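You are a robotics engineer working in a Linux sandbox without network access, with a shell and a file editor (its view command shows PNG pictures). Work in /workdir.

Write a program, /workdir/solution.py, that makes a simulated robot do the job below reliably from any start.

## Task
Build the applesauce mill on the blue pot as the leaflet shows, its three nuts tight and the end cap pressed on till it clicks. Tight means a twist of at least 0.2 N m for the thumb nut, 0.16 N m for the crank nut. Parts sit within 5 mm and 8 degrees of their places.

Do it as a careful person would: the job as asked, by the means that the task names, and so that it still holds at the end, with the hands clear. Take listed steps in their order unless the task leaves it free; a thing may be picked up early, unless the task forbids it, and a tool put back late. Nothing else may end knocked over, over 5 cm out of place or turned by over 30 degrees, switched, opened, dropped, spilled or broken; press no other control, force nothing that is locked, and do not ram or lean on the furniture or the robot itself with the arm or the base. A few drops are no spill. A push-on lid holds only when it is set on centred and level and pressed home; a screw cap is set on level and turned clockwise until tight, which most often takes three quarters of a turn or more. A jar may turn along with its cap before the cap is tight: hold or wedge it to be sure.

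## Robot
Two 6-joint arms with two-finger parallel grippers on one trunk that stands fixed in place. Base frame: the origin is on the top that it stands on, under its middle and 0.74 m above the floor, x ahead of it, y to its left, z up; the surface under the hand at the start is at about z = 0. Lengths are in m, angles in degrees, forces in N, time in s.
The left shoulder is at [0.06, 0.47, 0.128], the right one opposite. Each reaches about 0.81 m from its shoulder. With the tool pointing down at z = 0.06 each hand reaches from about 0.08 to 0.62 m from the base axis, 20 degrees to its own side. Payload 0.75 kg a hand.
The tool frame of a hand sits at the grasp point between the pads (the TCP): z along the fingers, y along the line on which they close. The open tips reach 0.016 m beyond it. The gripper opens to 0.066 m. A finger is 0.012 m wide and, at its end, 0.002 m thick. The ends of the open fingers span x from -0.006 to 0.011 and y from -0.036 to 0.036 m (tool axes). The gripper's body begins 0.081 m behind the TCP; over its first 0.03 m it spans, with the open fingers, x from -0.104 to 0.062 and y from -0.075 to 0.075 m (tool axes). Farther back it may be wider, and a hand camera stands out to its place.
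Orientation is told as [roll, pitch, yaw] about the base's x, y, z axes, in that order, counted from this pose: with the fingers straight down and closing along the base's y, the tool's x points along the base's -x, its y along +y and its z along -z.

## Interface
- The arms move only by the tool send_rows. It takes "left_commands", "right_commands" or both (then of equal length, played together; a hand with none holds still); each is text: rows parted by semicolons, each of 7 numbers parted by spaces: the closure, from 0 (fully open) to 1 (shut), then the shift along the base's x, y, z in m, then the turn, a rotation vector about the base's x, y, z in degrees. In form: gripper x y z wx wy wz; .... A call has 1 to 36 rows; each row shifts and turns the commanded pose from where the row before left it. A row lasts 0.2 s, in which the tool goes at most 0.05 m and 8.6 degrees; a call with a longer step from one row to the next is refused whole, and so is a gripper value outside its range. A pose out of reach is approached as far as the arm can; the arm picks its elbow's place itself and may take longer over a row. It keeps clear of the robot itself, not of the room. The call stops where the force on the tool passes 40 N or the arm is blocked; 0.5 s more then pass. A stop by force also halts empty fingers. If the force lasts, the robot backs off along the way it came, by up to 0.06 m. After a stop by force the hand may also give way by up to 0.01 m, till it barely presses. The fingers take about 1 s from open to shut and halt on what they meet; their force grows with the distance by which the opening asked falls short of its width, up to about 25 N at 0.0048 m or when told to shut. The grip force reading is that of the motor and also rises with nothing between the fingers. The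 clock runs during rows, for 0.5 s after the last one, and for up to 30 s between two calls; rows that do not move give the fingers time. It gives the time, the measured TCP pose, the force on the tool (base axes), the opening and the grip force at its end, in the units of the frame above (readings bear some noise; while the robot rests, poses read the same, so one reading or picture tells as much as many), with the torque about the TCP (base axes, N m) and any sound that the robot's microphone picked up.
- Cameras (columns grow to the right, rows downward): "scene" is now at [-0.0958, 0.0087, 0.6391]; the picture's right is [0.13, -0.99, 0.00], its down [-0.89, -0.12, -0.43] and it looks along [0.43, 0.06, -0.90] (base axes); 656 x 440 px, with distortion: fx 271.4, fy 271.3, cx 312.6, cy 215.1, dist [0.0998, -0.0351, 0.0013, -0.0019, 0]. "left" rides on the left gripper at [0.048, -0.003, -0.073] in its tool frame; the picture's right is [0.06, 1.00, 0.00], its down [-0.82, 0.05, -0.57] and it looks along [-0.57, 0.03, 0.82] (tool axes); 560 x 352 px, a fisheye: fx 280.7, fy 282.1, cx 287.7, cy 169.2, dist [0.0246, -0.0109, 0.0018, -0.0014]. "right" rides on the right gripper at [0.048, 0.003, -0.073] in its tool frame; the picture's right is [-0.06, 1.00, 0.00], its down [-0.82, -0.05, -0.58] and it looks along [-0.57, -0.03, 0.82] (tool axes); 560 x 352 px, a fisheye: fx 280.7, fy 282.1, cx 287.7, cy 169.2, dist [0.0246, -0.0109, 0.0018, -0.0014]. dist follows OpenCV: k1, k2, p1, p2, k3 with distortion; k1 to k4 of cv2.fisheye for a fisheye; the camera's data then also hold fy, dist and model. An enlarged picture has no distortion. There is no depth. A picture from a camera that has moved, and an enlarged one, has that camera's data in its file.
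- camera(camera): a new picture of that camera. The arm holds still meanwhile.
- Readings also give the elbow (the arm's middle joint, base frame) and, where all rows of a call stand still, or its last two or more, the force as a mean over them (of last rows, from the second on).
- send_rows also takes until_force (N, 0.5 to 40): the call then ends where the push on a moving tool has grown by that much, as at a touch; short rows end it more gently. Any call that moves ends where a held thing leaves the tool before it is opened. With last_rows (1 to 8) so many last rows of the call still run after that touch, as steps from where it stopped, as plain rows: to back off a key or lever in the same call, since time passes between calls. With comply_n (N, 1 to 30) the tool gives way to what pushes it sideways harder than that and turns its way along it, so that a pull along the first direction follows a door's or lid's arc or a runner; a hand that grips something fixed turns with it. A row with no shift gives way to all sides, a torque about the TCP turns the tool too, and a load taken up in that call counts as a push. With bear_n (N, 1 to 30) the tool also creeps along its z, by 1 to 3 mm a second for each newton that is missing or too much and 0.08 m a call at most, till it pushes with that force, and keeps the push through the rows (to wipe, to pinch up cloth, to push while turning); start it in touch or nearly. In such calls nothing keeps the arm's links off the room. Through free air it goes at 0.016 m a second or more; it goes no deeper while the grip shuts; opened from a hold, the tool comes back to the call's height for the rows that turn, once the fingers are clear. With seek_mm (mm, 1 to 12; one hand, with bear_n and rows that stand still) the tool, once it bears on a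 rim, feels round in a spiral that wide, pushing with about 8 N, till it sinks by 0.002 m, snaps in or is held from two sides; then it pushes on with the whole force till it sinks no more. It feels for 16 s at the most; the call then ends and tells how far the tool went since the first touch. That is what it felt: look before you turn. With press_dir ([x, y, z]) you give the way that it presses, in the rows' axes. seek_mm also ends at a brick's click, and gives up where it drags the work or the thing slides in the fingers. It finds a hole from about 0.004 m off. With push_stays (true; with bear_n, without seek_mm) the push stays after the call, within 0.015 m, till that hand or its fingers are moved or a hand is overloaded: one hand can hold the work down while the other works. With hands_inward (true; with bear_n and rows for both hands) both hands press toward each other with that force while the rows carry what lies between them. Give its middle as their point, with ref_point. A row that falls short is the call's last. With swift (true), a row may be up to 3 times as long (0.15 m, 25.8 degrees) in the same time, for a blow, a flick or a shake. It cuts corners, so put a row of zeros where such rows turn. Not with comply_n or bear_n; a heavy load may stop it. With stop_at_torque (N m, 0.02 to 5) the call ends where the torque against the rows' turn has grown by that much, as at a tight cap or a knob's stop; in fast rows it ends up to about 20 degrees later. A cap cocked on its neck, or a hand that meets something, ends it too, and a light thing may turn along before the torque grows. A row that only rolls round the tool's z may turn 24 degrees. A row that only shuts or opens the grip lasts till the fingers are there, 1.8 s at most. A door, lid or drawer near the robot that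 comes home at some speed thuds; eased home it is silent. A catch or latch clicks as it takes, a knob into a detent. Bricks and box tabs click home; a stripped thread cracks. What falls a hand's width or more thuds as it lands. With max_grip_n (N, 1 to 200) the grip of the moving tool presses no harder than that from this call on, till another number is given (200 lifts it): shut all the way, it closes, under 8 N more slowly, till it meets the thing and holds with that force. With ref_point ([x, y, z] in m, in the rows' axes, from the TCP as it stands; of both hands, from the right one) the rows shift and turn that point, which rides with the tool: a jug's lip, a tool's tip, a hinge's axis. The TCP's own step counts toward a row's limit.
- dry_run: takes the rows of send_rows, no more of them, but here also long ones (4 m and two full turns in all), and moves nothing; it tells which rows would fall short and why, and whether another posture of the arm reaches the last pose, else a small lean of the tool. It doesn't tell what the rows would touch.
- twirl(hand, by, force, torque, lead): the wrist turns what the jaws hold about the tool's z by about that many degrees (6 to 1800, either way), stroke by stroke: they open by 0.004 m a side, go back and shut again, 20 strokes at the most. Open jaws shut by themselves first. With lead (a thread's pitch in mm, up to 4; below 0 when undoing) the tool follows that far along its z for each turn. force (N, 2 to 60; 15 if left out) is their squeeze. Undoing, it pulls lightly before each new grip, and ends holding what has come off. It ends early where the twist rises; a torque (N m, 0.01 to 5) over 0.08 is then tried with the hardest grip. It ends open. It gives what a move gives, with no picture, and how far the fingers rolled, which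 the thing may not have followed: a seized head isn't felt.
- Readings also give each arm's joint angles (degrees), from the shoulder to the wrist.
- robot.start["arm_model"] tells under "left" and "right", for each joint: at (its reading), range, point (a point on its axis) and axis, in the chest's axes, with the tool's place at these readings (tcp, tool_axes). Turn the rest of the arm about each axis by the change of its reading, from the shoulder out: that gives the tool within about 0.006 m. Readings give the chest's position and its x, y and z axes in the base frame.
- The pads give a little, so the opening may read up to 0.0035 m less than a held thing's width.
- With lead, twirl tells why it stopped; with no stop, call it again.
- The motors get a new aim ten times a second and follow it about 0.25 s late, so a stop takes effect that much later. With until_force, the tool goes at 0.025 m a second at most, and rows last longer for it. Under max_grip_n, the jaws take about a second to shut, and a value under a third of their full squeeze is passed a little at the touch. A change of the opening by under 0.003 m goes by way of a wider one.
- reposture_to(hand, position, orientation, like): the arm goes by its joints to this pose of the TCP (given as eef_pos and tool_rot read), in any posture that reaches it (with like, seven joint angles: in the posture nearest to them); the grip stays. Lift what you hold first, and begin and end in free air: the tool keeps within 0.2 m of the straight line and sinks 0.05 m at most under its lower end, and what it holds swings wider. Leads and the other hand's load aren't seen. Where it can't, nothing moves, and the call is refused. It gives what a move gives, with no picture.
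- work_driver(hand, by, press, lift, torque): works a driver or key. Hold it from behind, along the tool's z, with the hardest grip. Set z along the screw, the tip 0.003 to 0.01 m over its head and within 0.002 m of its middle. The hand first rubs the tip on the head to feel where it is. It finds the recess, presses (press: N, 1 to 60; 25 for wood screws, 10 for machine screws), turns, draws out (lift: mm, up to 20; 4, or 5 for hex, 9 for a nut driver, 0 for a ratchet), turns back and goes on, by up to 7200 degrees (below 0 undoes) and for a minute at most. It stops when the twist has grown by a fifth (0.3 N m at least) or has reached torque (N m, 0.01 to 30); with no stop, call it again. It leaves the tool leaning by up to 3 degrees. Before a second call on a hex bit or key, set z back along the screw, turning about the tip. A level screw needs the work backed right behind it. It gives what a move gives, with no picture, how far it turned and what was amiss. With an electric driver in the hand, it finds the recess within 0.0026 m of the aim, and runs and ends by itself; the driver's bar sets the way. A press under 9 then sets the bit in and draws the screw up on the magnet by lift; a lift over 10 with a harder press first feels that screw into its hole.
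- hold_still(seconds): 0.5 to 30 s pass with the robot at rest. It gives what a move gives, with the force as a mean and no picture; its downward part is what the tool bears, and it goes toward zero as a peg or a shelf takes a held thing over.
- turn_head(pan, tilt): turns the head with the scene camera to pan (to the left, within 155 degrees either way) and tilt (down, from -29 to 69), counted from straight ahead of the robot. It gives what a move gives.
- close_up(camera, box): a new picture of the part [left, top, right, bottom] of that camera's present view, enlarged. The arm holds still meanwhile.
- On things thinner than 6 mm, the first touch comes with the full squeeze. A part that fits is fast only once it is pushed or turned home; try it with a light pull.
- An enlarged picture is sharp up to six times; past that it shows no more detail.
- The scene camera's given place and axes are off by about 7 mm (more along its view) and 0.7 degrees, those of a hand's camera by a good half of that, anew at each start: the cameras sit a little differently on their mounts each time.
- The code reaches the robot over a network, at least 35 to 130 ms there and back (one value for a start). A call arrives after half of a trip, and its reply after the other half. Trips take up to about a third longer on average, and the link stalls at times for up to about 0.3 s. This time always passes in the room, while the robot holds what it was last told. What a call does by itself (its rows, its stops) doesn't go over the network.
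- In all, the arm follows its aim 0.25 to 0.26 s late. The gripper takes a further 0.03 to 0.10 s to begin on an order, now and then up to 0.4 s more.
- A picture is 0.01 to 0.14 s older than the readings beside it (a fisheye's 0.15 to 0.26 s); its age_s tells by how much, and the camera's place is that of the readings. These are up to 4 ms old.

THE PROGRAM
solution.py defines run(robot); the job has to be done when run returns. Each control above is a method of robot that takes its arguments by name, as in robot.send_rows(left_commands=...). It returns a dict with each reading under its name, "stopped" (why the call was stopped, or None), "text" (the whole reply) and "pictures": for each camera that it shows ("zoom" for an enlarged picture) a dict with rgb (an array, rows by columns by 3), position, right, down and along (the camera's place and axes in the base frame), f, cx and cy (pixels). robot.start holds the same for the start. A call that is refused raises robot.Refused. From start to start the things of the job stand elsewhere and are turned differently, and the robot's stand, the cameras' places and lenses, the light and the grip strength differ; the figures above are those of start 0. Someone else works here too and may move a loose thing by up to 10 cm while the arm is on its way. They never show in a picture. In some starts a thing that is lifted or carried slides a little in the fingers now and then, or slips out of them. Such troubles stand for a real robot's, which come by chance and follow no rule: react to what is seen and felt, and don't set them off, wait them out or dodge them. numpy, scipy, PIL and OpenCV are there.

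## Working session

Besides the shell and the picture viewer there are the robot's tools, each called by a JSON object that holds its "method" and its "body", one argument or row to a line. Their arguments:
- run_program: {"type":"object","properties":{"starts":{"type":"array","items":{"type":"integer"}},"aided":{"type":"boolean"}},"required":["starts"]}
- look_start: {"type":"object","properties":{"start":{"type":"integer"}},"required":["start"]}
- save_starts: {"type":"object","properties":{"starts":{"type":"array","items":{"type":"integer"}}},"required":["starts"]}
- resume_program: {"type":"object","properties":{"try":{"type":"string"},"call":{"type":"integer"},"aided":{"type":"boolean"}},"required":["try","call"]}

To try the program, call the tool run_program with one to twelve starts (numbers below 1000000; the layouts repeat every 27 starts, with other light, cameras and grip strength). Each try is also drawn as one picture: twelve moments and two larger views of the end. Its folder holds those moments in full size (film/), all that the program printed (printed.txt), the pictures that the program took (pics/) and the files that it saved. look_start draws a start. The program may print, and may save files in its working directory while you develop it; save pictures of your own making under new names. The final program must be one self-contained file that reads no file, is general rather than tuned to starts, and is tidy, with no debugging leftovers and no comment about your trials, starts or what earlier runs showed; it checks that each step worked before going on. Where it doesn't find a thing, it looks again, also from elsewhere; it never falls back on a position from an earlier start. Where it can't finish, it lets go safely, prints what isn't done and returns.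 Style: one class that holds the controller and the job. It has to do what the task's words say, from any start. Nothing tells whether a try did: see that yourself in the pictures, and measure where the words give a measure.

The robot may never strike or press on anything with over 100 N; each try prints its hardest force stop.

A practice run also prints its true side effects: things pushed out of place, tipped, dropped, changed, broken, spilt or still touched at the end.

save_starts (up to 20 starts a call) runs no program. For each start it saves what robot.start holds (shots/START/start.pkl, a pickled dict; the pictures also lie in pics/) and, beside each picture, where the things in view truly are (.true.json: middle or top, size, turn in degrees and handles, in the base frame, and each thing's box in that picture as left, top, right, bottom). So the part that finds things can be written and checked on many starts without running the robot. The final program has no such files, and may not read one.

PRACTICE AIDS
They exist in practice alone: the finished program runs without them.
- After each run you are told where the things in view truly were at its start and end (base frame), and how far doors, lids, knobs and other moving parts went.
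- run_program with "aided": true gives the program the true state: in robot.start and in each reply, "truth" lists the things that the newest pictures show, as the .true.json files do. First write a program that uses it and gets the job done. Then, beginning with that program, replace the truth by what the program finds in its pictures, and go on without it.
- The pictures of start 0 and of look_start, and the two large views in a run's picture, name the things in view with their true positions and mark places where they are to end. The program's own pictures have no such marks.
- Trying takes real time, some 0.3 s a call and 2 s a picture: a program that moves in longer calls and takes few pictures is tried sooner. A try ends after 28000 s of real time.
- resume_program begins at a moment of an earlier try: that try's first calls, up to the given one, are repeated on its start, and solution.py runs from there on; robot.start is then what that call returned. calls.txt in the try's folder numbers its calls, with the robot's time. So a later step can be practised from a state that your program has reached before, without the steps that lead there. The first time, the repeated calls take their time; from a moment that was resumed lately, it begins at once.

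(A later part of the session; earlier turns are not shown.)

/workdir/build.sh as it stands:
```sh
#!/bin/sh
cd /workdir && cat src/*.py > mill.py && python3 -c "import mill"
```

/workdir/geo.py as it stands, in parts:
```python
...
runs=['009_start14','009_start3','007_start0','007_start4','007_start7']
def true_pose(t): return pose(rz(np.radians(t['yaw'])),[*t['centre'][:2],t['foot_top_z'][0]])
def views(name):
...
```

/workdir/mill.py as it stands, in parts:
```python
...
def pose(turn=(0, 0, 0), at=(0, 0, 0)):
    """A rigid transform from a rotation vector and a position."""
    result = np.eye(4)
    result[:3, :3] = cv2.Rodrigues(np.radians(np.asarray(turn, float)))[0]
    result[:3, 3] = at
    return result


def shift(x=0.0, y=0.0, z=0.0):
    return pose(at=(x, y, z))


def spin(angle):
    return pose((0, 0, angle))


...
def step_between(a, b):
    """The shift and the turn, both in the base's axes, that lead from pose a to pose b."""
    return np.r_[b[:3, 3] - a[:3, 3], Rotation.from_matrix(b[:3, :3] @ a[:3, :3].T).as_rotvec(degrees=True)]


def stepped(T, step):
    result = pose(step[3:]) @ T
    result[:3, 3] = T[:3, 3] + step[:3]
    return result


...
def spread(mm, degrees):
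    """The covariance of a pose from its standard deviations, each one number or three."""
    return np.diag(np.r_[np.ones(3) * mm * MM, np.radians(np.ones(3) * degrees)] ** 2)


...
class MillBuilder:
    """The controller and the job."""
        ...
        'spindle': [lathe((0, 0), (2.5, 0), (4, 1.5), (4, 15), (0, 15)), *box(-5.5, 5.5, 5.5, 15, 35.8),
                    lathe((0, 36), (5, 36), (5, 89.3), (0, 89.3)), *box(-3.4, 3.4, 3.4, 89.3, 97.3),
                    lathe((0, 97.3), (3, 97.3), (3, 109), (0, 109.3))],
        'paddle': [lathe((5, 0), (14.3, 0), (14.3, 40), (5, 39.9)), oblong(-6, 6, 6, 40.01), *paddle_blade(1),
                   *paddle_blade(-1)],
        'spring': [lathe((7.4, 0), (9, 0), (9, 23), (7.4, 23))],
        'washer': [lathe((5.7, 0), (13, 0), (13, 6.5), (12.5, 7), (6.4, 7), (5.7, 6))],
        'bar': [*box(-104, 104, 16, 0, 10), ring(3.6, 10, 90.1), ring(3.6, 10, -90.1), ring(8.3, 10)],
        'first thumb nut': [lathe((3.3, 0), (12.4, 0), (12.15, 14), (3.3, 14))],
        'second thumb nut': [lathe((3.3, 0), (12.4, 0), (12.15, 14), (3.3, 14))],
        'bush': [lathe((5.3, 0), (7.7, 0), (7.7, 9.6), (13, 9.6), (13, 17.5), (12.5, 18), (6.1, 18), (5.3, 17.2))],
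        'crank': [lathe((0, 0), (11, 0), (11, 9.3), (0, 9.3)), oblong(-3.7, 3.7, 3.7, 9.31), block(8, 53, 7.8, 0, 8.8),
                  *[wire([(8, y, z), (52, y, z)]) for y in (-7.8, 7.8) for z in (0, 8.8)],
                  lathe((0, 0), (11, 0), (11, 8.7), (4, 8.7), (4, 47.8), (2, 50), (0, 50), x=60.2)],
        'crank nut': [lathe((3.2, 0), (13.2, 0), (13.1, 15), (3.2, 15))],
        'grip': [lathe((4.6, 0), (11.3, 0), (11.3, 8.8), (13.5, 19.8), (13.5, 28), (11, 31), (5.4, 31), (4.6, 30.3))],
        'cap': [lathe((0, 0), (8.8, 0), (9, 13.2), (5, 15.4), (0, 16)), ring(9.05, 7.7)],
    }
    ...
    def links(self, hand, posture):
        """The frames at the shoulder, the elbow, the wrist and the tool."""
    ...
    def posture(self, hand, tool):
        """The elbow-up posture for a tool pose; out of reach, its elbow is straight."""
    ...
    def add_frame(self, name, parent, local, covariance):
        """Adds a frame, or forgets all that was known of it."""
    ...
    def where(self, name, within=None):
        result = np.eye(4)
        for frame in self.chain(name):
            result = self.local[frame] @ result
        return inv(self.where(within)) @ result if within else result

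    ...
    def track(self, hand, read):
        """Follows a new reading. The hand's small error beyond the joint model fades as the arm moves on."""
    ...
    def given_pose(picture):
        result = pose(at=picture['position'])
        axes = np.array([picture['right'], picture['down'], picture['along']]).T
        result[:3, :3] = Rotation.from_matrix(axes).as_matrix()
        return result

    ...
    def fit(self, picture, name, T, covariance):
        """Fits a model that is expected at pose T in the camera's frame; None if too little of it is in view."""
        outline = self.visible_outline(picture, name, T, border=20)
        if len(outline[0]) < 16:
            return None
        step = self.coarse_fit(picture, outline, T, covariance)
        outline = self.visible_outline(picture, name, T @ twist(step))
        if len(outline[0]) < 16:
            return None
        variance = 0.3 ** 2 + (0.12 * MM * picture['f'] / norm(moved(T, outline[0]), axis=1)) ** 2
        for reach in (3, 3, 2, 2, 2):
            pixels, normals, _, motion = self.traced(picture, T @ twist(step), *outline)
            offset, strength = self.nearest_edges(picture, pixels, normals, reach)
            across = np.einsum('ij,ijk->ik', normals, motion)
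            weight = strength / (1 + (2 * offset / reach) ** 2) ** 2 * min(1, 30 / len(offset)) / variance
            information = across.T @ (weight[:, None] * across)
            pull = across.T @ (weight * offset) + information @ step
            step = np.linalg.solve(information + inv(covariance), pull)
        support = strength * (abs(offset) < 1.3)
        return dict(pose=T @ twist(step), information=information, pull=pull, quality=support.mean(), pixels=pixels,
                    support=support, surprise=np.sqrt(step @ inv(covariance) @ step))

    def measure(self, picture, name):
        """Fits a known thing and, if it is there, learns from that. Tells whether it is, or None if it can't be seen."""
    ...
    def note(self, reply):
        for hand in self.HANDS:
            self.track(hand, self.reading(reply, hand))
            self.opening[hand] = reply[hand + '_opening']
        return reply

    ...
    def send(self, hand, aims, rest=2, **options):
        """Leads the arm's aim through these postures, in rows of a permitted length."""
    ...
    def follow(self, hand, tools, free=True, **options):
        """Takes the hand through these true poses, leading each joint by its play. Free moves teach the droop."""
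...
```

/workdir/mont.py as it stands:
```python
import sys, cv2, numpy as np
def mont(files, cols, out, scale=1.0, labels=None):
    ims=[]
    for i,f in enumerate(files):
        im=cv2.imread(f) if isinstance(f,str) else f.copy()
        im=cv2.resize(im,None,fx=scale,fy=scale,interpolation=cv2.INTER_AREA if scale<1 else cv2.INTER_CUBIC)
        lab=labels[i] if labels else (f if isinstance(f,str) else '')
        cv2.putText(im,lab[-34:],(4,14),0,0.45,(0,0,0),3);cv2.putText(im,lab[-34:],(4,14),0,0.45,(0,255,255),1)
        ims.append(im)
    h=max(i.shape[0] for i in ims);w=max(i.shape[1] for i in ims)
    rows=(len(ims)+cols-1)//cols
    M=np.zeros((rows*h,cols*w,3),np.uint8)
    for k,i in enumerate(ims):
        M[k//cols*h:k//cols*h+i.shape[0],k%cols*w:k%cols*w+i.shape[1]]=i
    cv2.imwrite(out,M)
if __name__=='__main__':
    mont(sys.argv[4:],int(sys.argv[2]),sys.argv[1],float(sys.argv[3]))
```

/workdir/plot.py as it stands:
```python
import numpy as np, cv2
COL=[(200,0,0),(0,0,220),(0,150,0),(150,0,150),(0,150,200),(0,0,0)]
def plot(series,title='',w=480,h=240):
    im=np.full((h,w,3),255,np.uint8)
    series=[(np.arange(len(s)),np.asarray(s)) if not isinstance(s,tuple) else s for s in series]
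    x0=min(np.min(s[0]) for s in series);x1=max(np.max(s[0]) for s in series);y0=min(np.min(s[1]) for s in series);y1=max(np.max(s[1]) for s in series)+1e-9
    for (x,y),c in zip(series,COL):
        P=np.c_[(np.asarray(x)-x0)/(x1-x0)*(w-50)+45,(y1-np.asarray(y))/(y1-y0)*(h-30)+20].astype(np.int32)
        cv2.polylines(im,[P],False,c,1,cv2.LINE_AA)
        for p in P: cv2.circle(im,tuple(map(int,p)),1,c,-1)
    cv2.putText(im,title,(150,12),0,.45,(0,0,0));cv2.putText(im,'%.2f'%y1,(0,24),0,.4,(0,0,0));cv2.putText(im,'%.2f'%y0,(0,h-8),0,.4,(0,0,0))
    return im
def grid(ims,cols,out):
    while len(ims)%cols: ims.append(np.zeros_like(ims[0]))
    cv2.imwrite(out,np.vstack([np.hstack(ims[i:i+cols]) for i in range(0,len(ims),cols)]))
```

View /workdir/v/a.png

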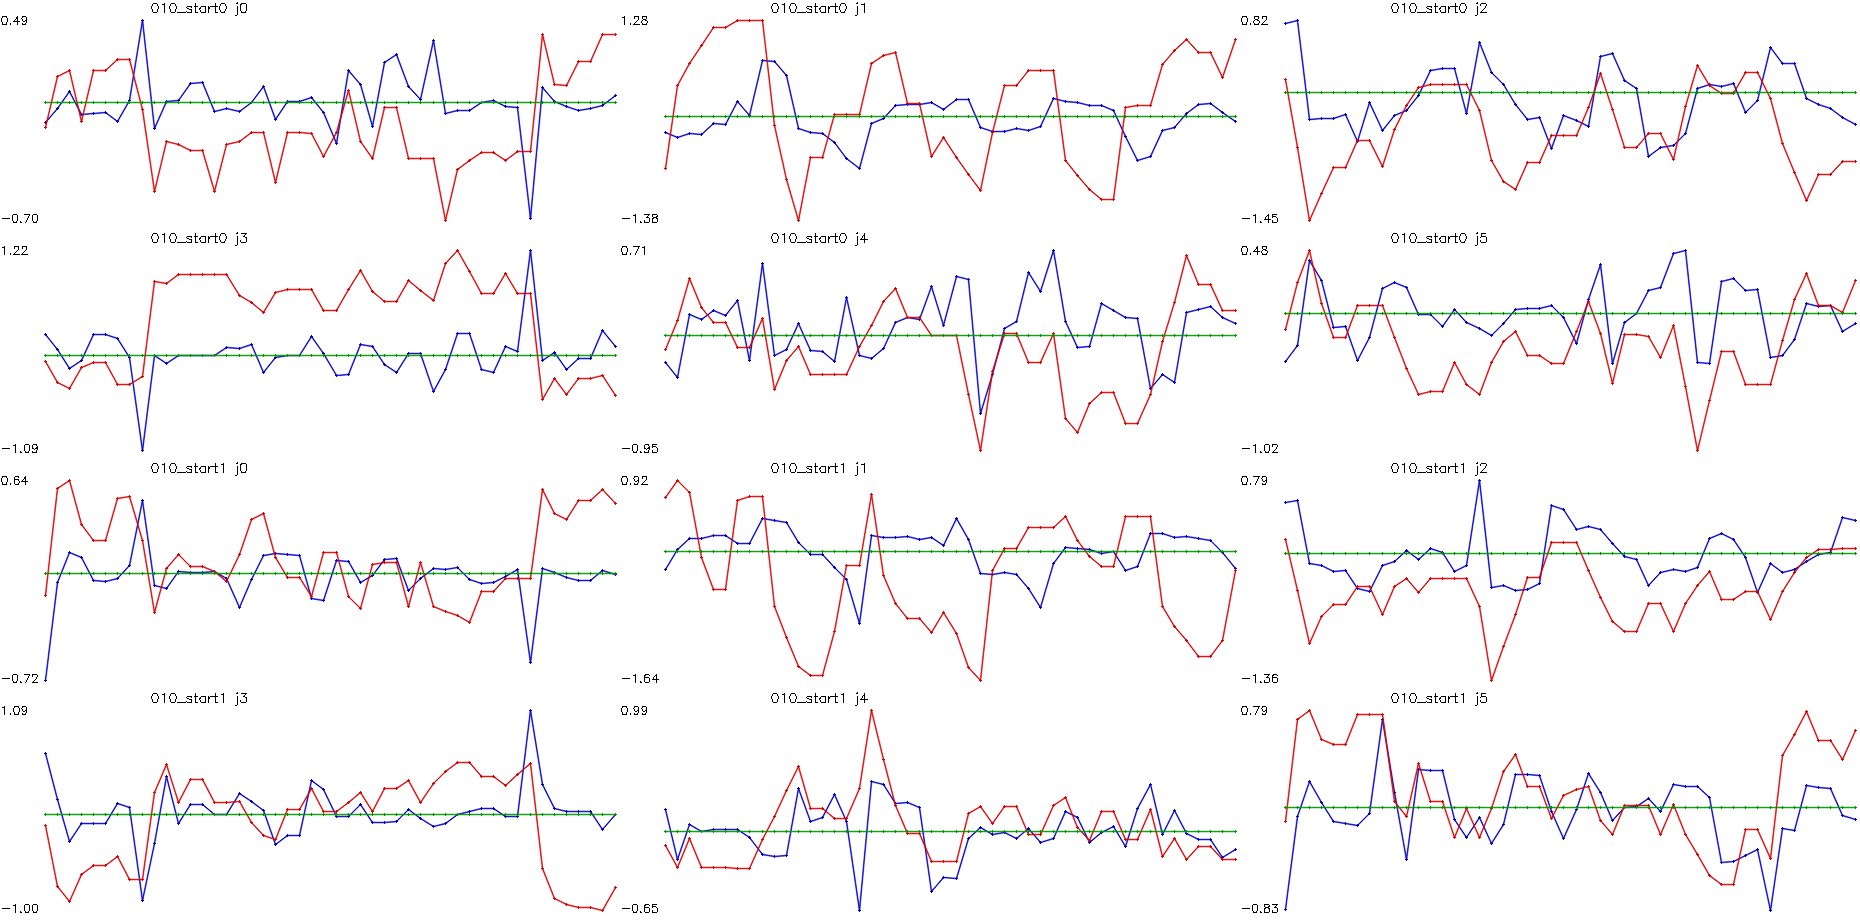

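```bash
cd /workdir && cat > solution.py <<'E'
import sys,pickle; sys.path.insert(0,'/workdir')
from mill import *
def run(robot):
    m=MillBuilder(robot); rg=np.random.default_rng(1); log=[]
    D=pose((0,180,0))
    m.follow('right',[shift(.22,-.62,.3)@spin(-45)@D])
    h='left'
    T=shift(.29,.1,.2)@spin(-58)@D
    def rec(tag,r):
        log.append(dict(tag=tag,aim=m.aim[h].copy(),read=m.posture(h,m.read[h]),cmd=step_between(T,m.links(h,m.aim[h])[3]),err=step_between(T,m.read[h]),q=r['left_joint angles'],f=r['left_ft_force'],mf=r.get('left_mean force'),tq=r['left_ft_torque'],t=r['time_s']))
    m.follow(h,[T],rest=5)
    def step(s,n=1,rest=2):
        A=m.links(h,m.aim[h])[3]
        return m.send(h,[m.posture(h,stepped(A,np.array(s,float)*k/n)) for k in range(1,n+1)],rest=rest)
    for i in range(15): rec('still',m.send(h,[],rest=2))
    for i in range(15): rec('tiny',step([1e-5*(-1)**i,0,0,0,0,0]))
    for s in (1,-1):
        for i in range(25): rec('x',step([s*2.5e-4,0,0,0,0,0]))
    for s in (-1,1):
        for i in range(25): rec('z',step([0,0,s*6e-4,0,0,0]))
    for s in (-1,1):
        for i in range(15): rec('roll',step([0,0,0,0,0,s*.1]))
    pickle.dump(log,open('log.pkl','wb'))
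E
```

```text
(no output)
```

{"method": "run_program", "body": {
  "starts": [0],
  "aided": true
}}

```text
start 0: the program ran to its end; ended at 193 s after 162 calls; force stops 0; side effects: none; picture: runs/011_start0/film.png
truly, at the start (base frame, m): enamel pot middle [0.288, 0.088, 0.04], turned -85.0 degrees; pot collar middle [0.254, -0.149, 0.009], turned -99.0 degrees; mill bowl middle [0.393, 0.345, 0.051], turned -90.0 degrees; sieve disc middle [0.119, 0.228, 0.011], turned -102.0 degrees; spindle middle [0.499, -0.271, 0.06], turned -70.0 degrees; sweep paddle middle [0.22, -0.306, 0.02], turned 174.0 degrees; spring middle [0.376, -0.388, 0.012], turned -32.0 degrees; thrust washer middle [0.446, 0.136, 0.004], turned 20.0 degrees; bridge bar middle [0.404, -0.179, 0.005], turned -94.0 degrees; bearing bush middle [0.259, 0.26, 0.009], turned -37.0 degrees; crank middle [0.551, -0.185, 0.025], turned -1.0 degrees; wooden grip middle [0.097, -0.111, 0.016], turned -53.0 degrees; thumb nut middle [0.272, 0.418, 0.007], turned 120.0 degrees; thumb nut middle [0.449, 0.072, 0.007], turned 147.0 degrees; crank nut middle [0.444, -0.431, 0.008], turned 45.0 degrees; end cap middle [0.339, -0.321, 0.008], turned 94.0 degrees
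truly, at the end (base frame, m): enamel pot middle [0.288, 0.088, 0.04], turned -85.0 degrees; pot collar middle [0.254, -0.149, 0.009], turned -99.0 degrees; mill bowl middle [0.393, 0.345, 0.051], turned -90.0 degrees; sieve disc middle [0.119, 0.228, 0.011], turned -102.0 degrees; spindle middle [0.499, -0.271, 0.06], turned -70.0 degrees; sweep paddle middle [0.22, -0.306, 0.02], turned 174.0 degrees; spring middle [0.376, -0.388, 0.012], turned -32.0 degrees; thrust washer middle [0.446, 0.136, 0.004], turned 20.0 degrees; bridge bar middle [0.404, -0.179, 0.005], turned -94.0 degrees; bearing bush middle [0.259, 0.26, 0.009], turned -37.0 degrees; crank middle [0.551, -0.185, 0.025], turned -1.0 degrees; wooden grip middle [0.097, -0.111, 0.016], turned -53.0 degrees; thumb nut middle [0.272, 0.418, 0.007], turned 120.0 degrees; thumb nut middle [0.449, 0.072, 0.007], turned 147.0 degrees; crank nut middle [0.444, -0.431, 0.008], turned 45.0 degrees; end cap middle [0.339, -0.321, 0.008], turned 94.0 degrees
```

```bash
cd /workdir && cat > an2.py <<'E'
import pickle,sys,glob,numpy as np
from plot import *
ims=[]
for f in sorted(glob.glob(f'runs/{sys.argv[1]}_*/log.pkl'))[:2]:
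    L=pickle.load(open(f,'rb'))
    for j in range(6):
        ims.append(plot([[l['read'][j] for l in L],[l['aim'][j] for l in L]],f'j{j}',w=620,h=230))
    for j in range(6):
        k=1000 if j<3 else 1
        ims.append(plot([[l['err'][j]*k for l in L],[l['cmd'][j]*k for l in L]],f'x{j}',w=620,h=230))
grid(ims,3,'v/a.png')
E
python3 an2.py 011
```

```text
(no output)
```

View /workdir/v/a.png

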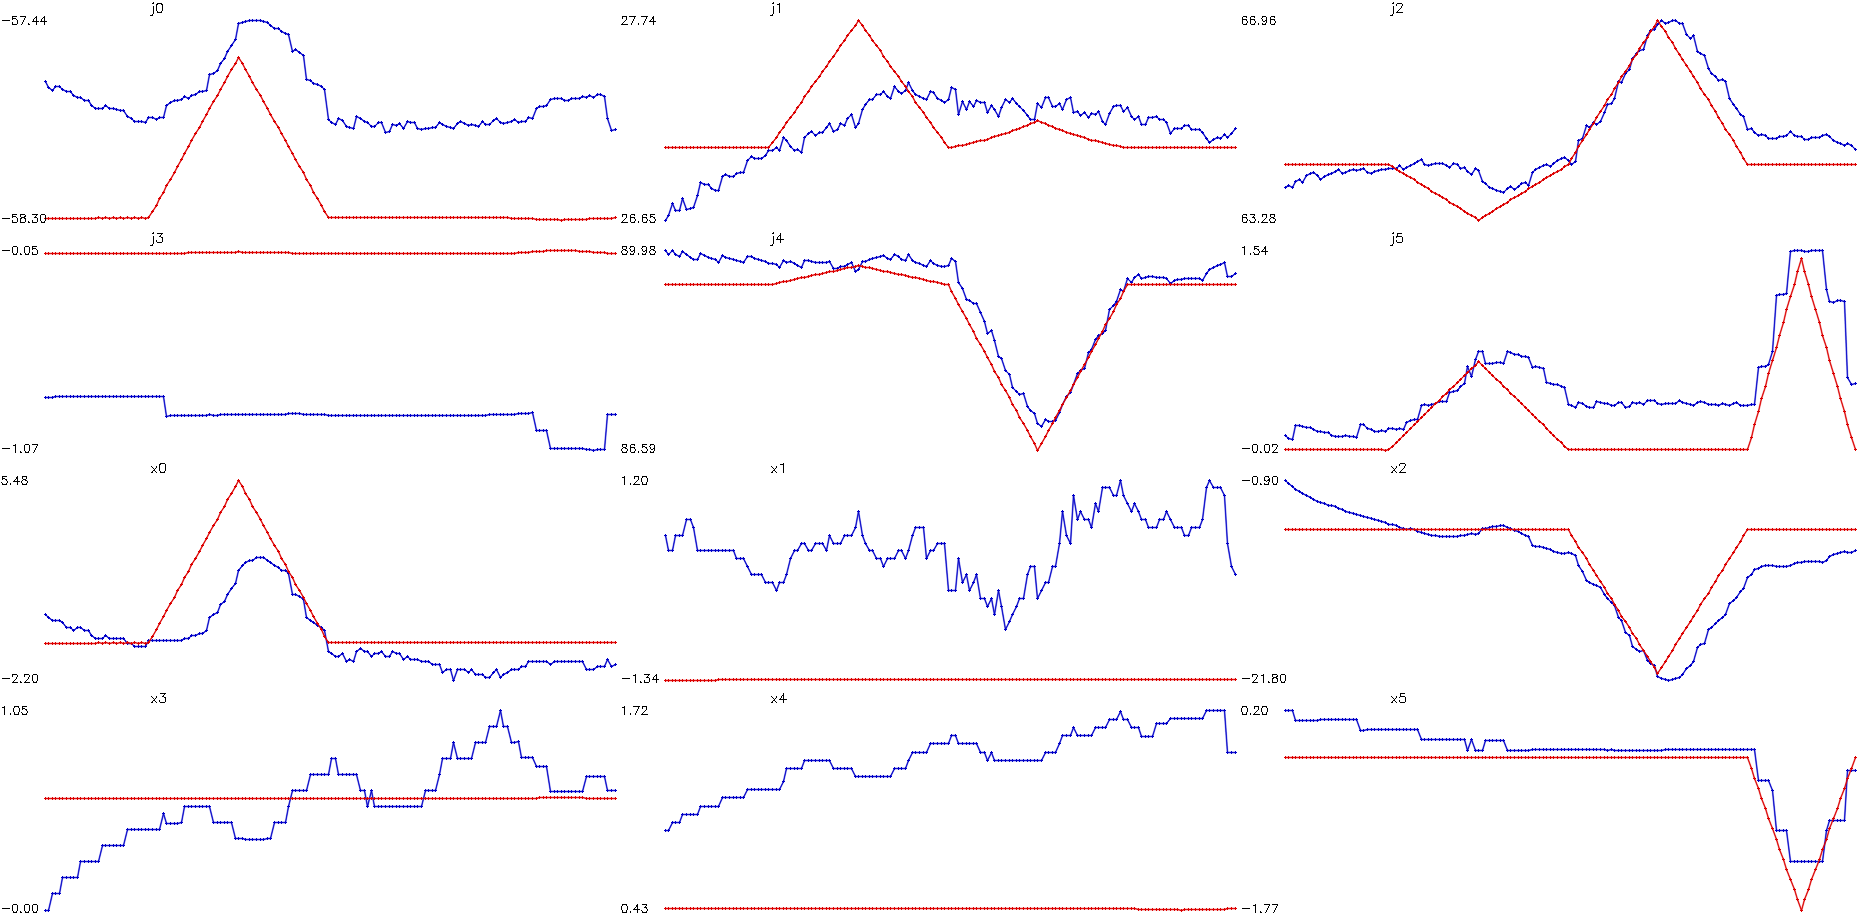

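```bash
cd /workdir && sed -i 's/PLAY = np.array(.*/PLAY = np.array([0.17, 0.7, 0.4, 0.12, 0.15, 0.1])/' src/00_head.py && ./build.sh && cat > solution.py <<'E'
import sys,pickle; sys.path.insert(0,'/workdir')
from mill import *
def run(robot):
    m=MillBuilder(robot); rg=np.random.default_rng(int(m.read['left'][0,3]*1e4)); log=[]
    D=pose((0,180,0))
    m.follow('right',[shift(.22,-.62,.3)@spin(-45)@D])
    h='left'
    def rec(tag,T,r):
        log.append(dict(tag=tag,goal=m.posture(h,T),aim=m.aim[h].copy(),read=m.posture(h,m.read[h]),droop=m.droop[h].copy(),err=step_between(T,m.read[h]),q=r['left_joint angles'],f=r['left_ft_force'],t=r['time_s']))
    for i in range(28):
        v='ABCD'[i%4]
        T=shift(rg.uniform(.2,.35),rg.uniform(.08,.16),rg.uniform(.16,.22))@spin(rg.uniform(-120,20))@D
        m.follow(h,[T]); T=shift(z=-.005)@T
        rec(v+'0',T,m.follow(h,[T]))
        for k in range(1,6):
            T=shift(z=-.002)@T
            if v=='A': r=m.follow(h,[T],rest=1)
            if v=='B':
                G=m.read[h].copy(); G[:3,3]=T[:3,3]; r=m.follow(h,[G],rest=1)
            if v=='C':
                r=m.send(h,[m.posture(h,shift(*(T[:3,3]-m.read[h][:3,3]))@m.links(h,m.aim[h])[3])],rest=1)
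            if v=='D':
                q=m.posture(h,m.read[h]); A=m.links(h,q)[3]
                J=np.array([step_between(A,m.links(h,q+e)[3])/.01 for e in .01*np.eye(6)]).T
                e=step_between(m.read[h],T); dq=np.zeros(6)
                dq[2:]=np.linalg.solve(J[[0,1,2,5]][:,2:],e[[0,1,2,5]])
                r=m.follow(h,[m.links(h,q+dq)[3]],rest=1)
            rec(v+str(k),T,r)
    pickle.dump(log,open('log.pkl','wb'))
E
cat > an1.py <<'E'
import pickle,sys,glob,numpy as np
np.set_printoptions(precision=2,suppress=True,linewidth=200)
L=sum([pickle.load(open(f,'rb')) for f in sorted(glob.glob(f'runs/{sys.argv[1]}_*/log.pkl'))],[])
for tag in sorted({l['tag'] for l in L}):
    E=[]
    for l in L:
        if l['tag']==tag:
            a=np.radians(l['goal'][0]); e=l['err']; c,s=np.cos(a),np.sin(a)
            E.append([1000*(c*e[0]+s*e[1]),1000*(-s*e[0]+c*e[1]),1000*e[2],np.hypot(*e[3:5]),e[5]])
    print(tag,np.sqrt((np.array(E)**2).mean(0)))
E
```

```text
(no output)
```

{"method": "run_program", "body": {
  "starts": [0,3],
  "aided": true
}}

```text
start 0: the program ran to its end; ended at 234 s after 197 calls; force stops 0; side effects: none; picture: runs/012_start0/film.png
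truly, at the start (base frame, m): enamel pot middle [0.288, 0.088, 0.04], turned -85.0 degrees; pot collar middle [0.254, -0.149, 0.009], turned -99.0 degrees; mill bowl middle [0.393, 0.345, 0.051], turned -90.0 degrees; sieve disc middle [0.119, 0.228, 0.011], turned -102.0 degrees; spindle middle [0.499, -0.271, 0.06], turned -70.0 degrees; sweep paddle middle [0.22, -0.306, 0.02], turned 174.0 degrees; spring middle [0.376, -0.388, 0.012], turned -32.0 degrees; thrust washer middle [0.446, 0.136, 0.004], turned 20.0 degrees; bridge bar middle [0.404, -0.179, 0.005], turned -94.0 degrees; bearing bush middle [0.259, 0.26, 0.009], turned -37.0 degrees; crank middle [0.551, -0.185, 0.025], turned -1.0 degrees; wooden grip middle [0.097, -0.111, 0.016], turned -53.0 degrees; thumb nut middle [0.272, 0.418, 0.007], turned 120.0 degrees; thumb nut middle [0.449, 0.072, 0.007], turned 147.0 degrees; crank nut middle [0.444, -0.431, 0.008], turned 45.0 degrees; end cap middle [0.339, -0.321, 0.008], turned 94.0 degrees
truly, at the end (base frame, m): enamel pot middle [0.288, 0.088, 0.04], turned -85.0 degrees; pot collar middle [0.254, -0.149, 0.009], turned -99.0 degrees; mill bowl middle [0.393, 0.345, 0.051], turned -90.0 degrees; sieve disc middle [0.119, 0.228, 0.011], turned -102.0 degrees; spindle middle [0.499, -0.271, 0.06], turned -70.0 degrees; sweep paddle middle [0.22, -0.306, 0.02], turned 174.0 degrees; spring middle [0.376, -0.388, 0.012], turned -32.0 degrees; thrust washer middle [0.446, 0.136, 0.004], turned 20.0 degrees; bridge bar middle [0.404, -0.179, 0.005], turned -94.0 degrees; bearing bush middle [0.259, 0.26, 0.009], turned -37.0 degrees; crank middle [0.551, -0.185, 0.025], turned -1.0 degrees; wooden grip middle [0.097, -0.111, 0.016], turned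 -53.0 degrees; thumb nut middle [0.272, 0.418, 0.007], turned 120.0 degrees; thumb nut middle [0.449, 0.072, 0.007], turned 147.0 degrees; crank nut middle [0.444, -0.431, 0.008], turned 45.0 degrees; end cap middle [0.339, -0.321, 0.008], turned 94.0 degrees

start 3: the program ran to its end; ended at 229 s after 197 calls; force stops 0; side effects: none; picture: runs/012_start3/film.png
truly, at the start (base frame, m): enamel pot middle [0.273, 0.091, 0.04], turned -4.0 degrees; pot collar middle [0.225, -0.13, 0.009], turned -105.0 degrees; mill bowl middle [0.393, 0.345, 0.051], turned -90.0 degrees; sieve disc middle [0.236, 0.275, 0.011], turned -84.0 degrees; spindle middle [0.425, -0.322, 0.06], turned -77.0 degrees; sweep paddle middle [0.116, -0.337, 0.02], turned 101.0 degrees; spring middle [0.423, -0.427, 0.012], turned -89.0 degrees; thrust washer middle [0.169, 0.375, 0.004], turned 0.0 degrees; bridge bar middle [0.377, -0.13, 0.005], turned -95.0 degrees; bearing bush middle [0.099, 0.137, 0.009], turned 104.0 degrees; crank middle [0.458, -0.115, 0.025], turned -87.0 degrees; wooden grip middle [0.212, -0.273, 0.016], turned 78.0 degrees; thumb nut middle [0.263, 0.421, 0.007], turned 151.0 degrees; thumb nut middle [0.232, 0.364, 0.007], turned 172.0 degrees; crank nut middle [0.496, -0.223, 0.008], turned -119.0 degrees; end cap middle [0.417, -0.386, 0.008], turned -46.0 degrees
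truly, at the end (base frame, m): enamel pot middle [0.273, 0.091, 0.04], turned -4.0 degrees; pot collar middle [0.225, -0.13, 0.009], turned -105.0 degrees; mill bowl middle [0.393, 0.345, 0.051], turned -90.0 degrees; sieve disc middle [0.236, 0.275, 0.011], turned -84.0 degrees; spindle middle [0.425, -0.322, 0.06], turned -77.0 degrees; sweep paddle middle [0.116, -0.337, 0.02], turned 101.0 degrees; spring middle [0.423, -0.427, 0.012], turned -89.0 degrees; thrust washer middle [0.169, 0.375, 0.004], turned 0.0 degrees; bridge bar middle [0.377, -0.13, 0.005], turned -95.0 degrees; bearing bush middle [0.099, 0.137, 0.009], turned 104.0 degrees; crank middle [0.458, -0.115, 0.025], turned -87.0 degrees; wooden grip middle [0.212, -0.273, 0.016], turned 78.0 degrees; thumb nut middle [0.263, 0.421, 0.007], turned 151.0 degrees; thumb nut middle [0.232, 0.364, 0.007], turned 172.0 degrees; crank nut middle [0.496, -0.223, 0.008], turned -119.0 degrees; end cap middle [0.417, -0.386, 0.008], turned -46.0 degrees
```

```bash
cd /workdir && python3 an1.py 012
```

```text
A0 [1.01 0.83 1.22 0.35 0.25]
A1 [1.17 0.55 1.33 0.33 0.21]
A2 [0.95 0.48 1.5  0.27 0.13]
A3 [0.5  0.43 1.42 0.23 0.17]
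A4 [0.63 0.5  1.38 0.18 0.13]
A5 [0.73 0.65 1.4  0.19 0.14]
B0 [0.78 1.07 2.11 0.46 0.09]
B1 [0.6  0.73 1.32 0.48 0.11]
B2 [0.67 0.7  1.62 0.45 0.13]
B3 [0.82 0.25 1.25 0.46 0.15]
B4 [0.63 0.27 1.64 0.51 0.15]
B5 [0.67 0.26 1.38 0.55 0.16]
C0 [1.11 1.11 1.33 0.32 0.19]
C1 [0.81 0.8  1.19 0.36 0.19]
C2 [0.73 0.58 1.51 0.39 0.23]
C3 [0.55 0.48 1.59 0.42 0.23]
C4 [0.71 0.49 1.57 0.54 0.22]
C5 [0.49 0.53 1.37 0.6  0.22]
D0 [1.52 0.84 2.14 0.39 0.24]
D1 [1.1  0.68 1.37 0.59 0.17]
D2 [0.44 0.58 0.8  0.69 0.19]
D3 [0.9  0.27 1.87 0.75 0.14]
D4 [0.64 0.51 1.55 0.85 0.12]
D5 [0.84 0.51 1.91 0.84 0.13]
```

```bash
cd /workdir
cat > dev.py <<'E'
import sys,pickle,time,os; sys.path.insert(0,'/workdir')
from mill import *
np.set_printoptions(precision=2,suppress=True,linewidth=200)
NAMES={'enamel pot':'pot','pot collar':'collar','mill bowl':'bowl','sieve disc':'sieve','spindle':'spindle','spindle holder':'holder','sweep paddle':'paddle','spring':'spring','thrust washer':'washer','bridge bar':'bar','bearing bush':'bush','crank':'crank','wooden grip':'grip','thumb nut':'first thumb nut','crank nut':'crank nut','end cap':'cap'}
def truth_poses(truth):
    out={}
    for t in truth:
        n=NAMES.get(t['name'])
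        if not n: continue
        if n in out: n='second thumb nut'
        T=shift(*t['centre'][:2],t['foot_top_z'][0])@spin(t['yaw'])
        out[n]=T@shift(-.0301) if n=='crank' else T
    return out
def overlay(m,pic,founds,label=''):
    im=cv2.cvtColor(np.clip(pic['rgb']*min(3,235/np.percentile(pic['rgb'],99)),0,255).astype(np.uint8),cv2.COLOR_RGB2BGR)
    for i,(n,f) in enumerate(founds):
        if f is None: continue
        for p,s in zip(f['pixels'],f['support']):
            cv2.circle(im,(int(round(p[0]*8)),int(round(p[1]*8))),6,(0,255,0) if s>.4 else (255,0,255),-1,cv2.LINE_AA,3)
        t='%s q%.2f s%.1f'%(n,f['quality'],f['surprise'])
        cv2.putText(im,t,(4,34+16*i),0,.5,(0,0,0),3); cv2.putText(im,t,(4,34+16*i),0,.5,(0,255,255),1)
    cv2.putText(im,label,(4,16),0,.5,(0,0,0),3); cv2.putText(im,label,(4,16),0,.5,(255,255,255),1)
    return im
E
cat > t_vis.py <<'E'
from dev import *
from mont import mont
S=int(sys.argv[1])
class R: start=pickle.load(open(f'shots/{S}/start.pkl','rb'))
D=pickle.load(open(f'runs/009_start{S}/log.pkl','rb'))
class M(MillBuilder):
    def fit(self,pic,name,T,cov):
        t=time.time(); f=super().fit(pic,name,T,cov); self.fs.append((name,f))
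        print(' ',pic['camera'][:5],name,f and 'q%.2f s%.1f n%d'%(f['quality'],f['surprise'],len(f['pixels'])),'%.2fs'%(time.time()-t),end=';'); return f
m=M(R); TP=truth_poses(D['truth'])
m.add_frame('scene camera',None,m.given_pose(D['log'][0]['pic']),spread((6,6,10),.7))
for n,T in TP.items(): m.add_frame(n,None,T,spread((2,2,.3),(.3,.3,3)))
ims=[]
log=D['log'][1:]
log=[l for l in log if l['tag']=='fingers']+[l for l in log if l['tag'] not in('fingers','other')]
for l in log:
    m.note(l['r']); cam=l['cam']+' camera'; pic=l['pic']
    if l['cam']!='scene': m.track(l['cam'],m.given_pose(pic)@inv(m.given_mount[l['cam']]))
    pic=dict(pic,camera=cam,smooth=cv2.GaussianBlur(pic['rgb'].astype(np.float32),(0,0),.8)); m.fs=[]
    n=l['cam'] if l['tag']=='fingers' else NAMES.get(l['tag'])
    if not n: continue
    m.measure(pic,n)
    if 'thumb' in n: m.measure(pic,'second thumb nut')
    ims.append(overlay(m,pic,m.fs,cam))
print()
for h in m.HANDS: print(h,np.degrees(m.errors[h+' arm']),step_between(m.given_mount[h],m.local[h+' camera'])*[1e3,1e3,1e3,1,1,1])
print({n:(1000*(m.where(n)[:3,3]-T[:3,3])).round(1).tolist() for n,T in TP.items()})
mont(ims[:24],6,'v/a.jpg',.5); mont(ims[24:],6,'v/b.jpg',.58)
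E
OMP_NUM_THREADS=1 python3 t_vis.py 3
```

```text
  left  left q0.99 s1.7 n213 0.16s;  right right q0.99 s3.3 n234 0.12s;  left  left q0.97 s0.9 n327 0.10s;  right right q0.95 s0.5 n302 0.10s;  left  left q0.40 s0.4 n352 0.10s;  right right q0.42 s0.7 n303 0.10s;  scene pot q0.85 s1.6 n842 0.13s;  scene collar q0.91 s2.1 n654 0.10s;  scene bowl q0.68 s2.1 n1059 0.12s;  scene sieve q0.80 s0.7 n524 0.10s;  scene spindle q0.73 s1.1 n284 0.10s;  scene paddle q0.77 s1.1 n417 0.12s;  scene spring q0.61 s0.4 n125 0.08s;  scene washer q0.91 s0.4 n250 0.09s;  scene bar q0.99 s0.4 n380 0.11s;  scene bush q0.81 s0.3 n281 0.10s;  scene crank q0.77 s0.6 n370 0.09s;  scene grip q0.80 s0.7 n257 0.09s;  scene first thumb nut q0.72 s1.0 n127 0.09s;  scene second thumb nut q0.73 s0.8 n132 0.02s;  scene first thumb nut q0.69 s0.6 n127 0.09s;  scene second thumb nut q0.70 s0.8 n131 0.02s;  scene crank nut q0.85 s0.6 n125 0.08s;  scene cap q0.88 s0.8 n102 0.08s;  left  pot q0.86 s0.4 n710 0.15s;  right collar q0.85 s0.7 n596 0.14s;  left  bowl q0.72 s1.9 n824 0.12s;  right spindle q0.74 s2.8 n238 0.10s;  left  sieve q0.93 s1.7 n508 0.11s;  right paddle q0.80 s2.7 n352 0.10s;  left  washer q0.91 s1.5 n437 0.11s;  right spring q0.50 s1.9 n232 0.10s;  left  bush q0.92 s1.9 n448 0.11s;  right crank q0.81 s1.4 n393 0.10s;  left  first thumb nut q0.67 s0.7 n54 0.09s;  left  second thumb nut q0.70 s1.5 n241 0.03s;  right grip q0.67 s0.8 n396 0.10s;  left  bowl q0.70 s1.3 n835 0.12s;  right cap q0.77 s1.3 n190 0.09s;  left  pot q0.87 s0.8 n704 0.11s;  right crank nut q0.75 s0.7 n240 0.10s;  left  sieve q0.92 s1.0 n508 0.11s;  right bar q0.97 s2.0 n335 0.10s;
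left [ 0.1   0.01  0.42  0.46  0.16 -0.93  0.04 -0.09 -0.07] [-5.4   2.16 -0.52 -0.37  0.41 -0.26]
right [ 0.35 -0.3  -0.11  0.01 -0.96  0.36  0.12  0.08 -0.05] [ 10.85   0.7  -11.91   0.19  -0.01   0.16]
{'pot': [-0.7, 0.1, 0.5], 'collar': [0.4, -0.4, -0.5], 'bowl': [-1.7, 1.1, -0.2], 'sieve': [-1.3, 0.8, 0.2], 'spindle': [2.1, 0.3, 0.1], 'paddle': [2.0, -1.8, 0.0], 'spring': [2.3, 1.3, -0.0], 'washer': [-1.6, 0.4, -0.0], 'bar': [1.3, 0.4, -0.1], 'bush': [-0.7, -0.7, 0.2], 'crank': [1.4, 0.5, 0.1], 'grip': [1.3, -1.4, 0.1], 'first thumb nut': [-1.3, 1.4, -0.3], 'second thumb nut': [-2.0, 0.7, -0.1], 'crank nut': [1.4, 0.8, -0.1], 'cap': [2.1, -0.2, 0.1]}
```

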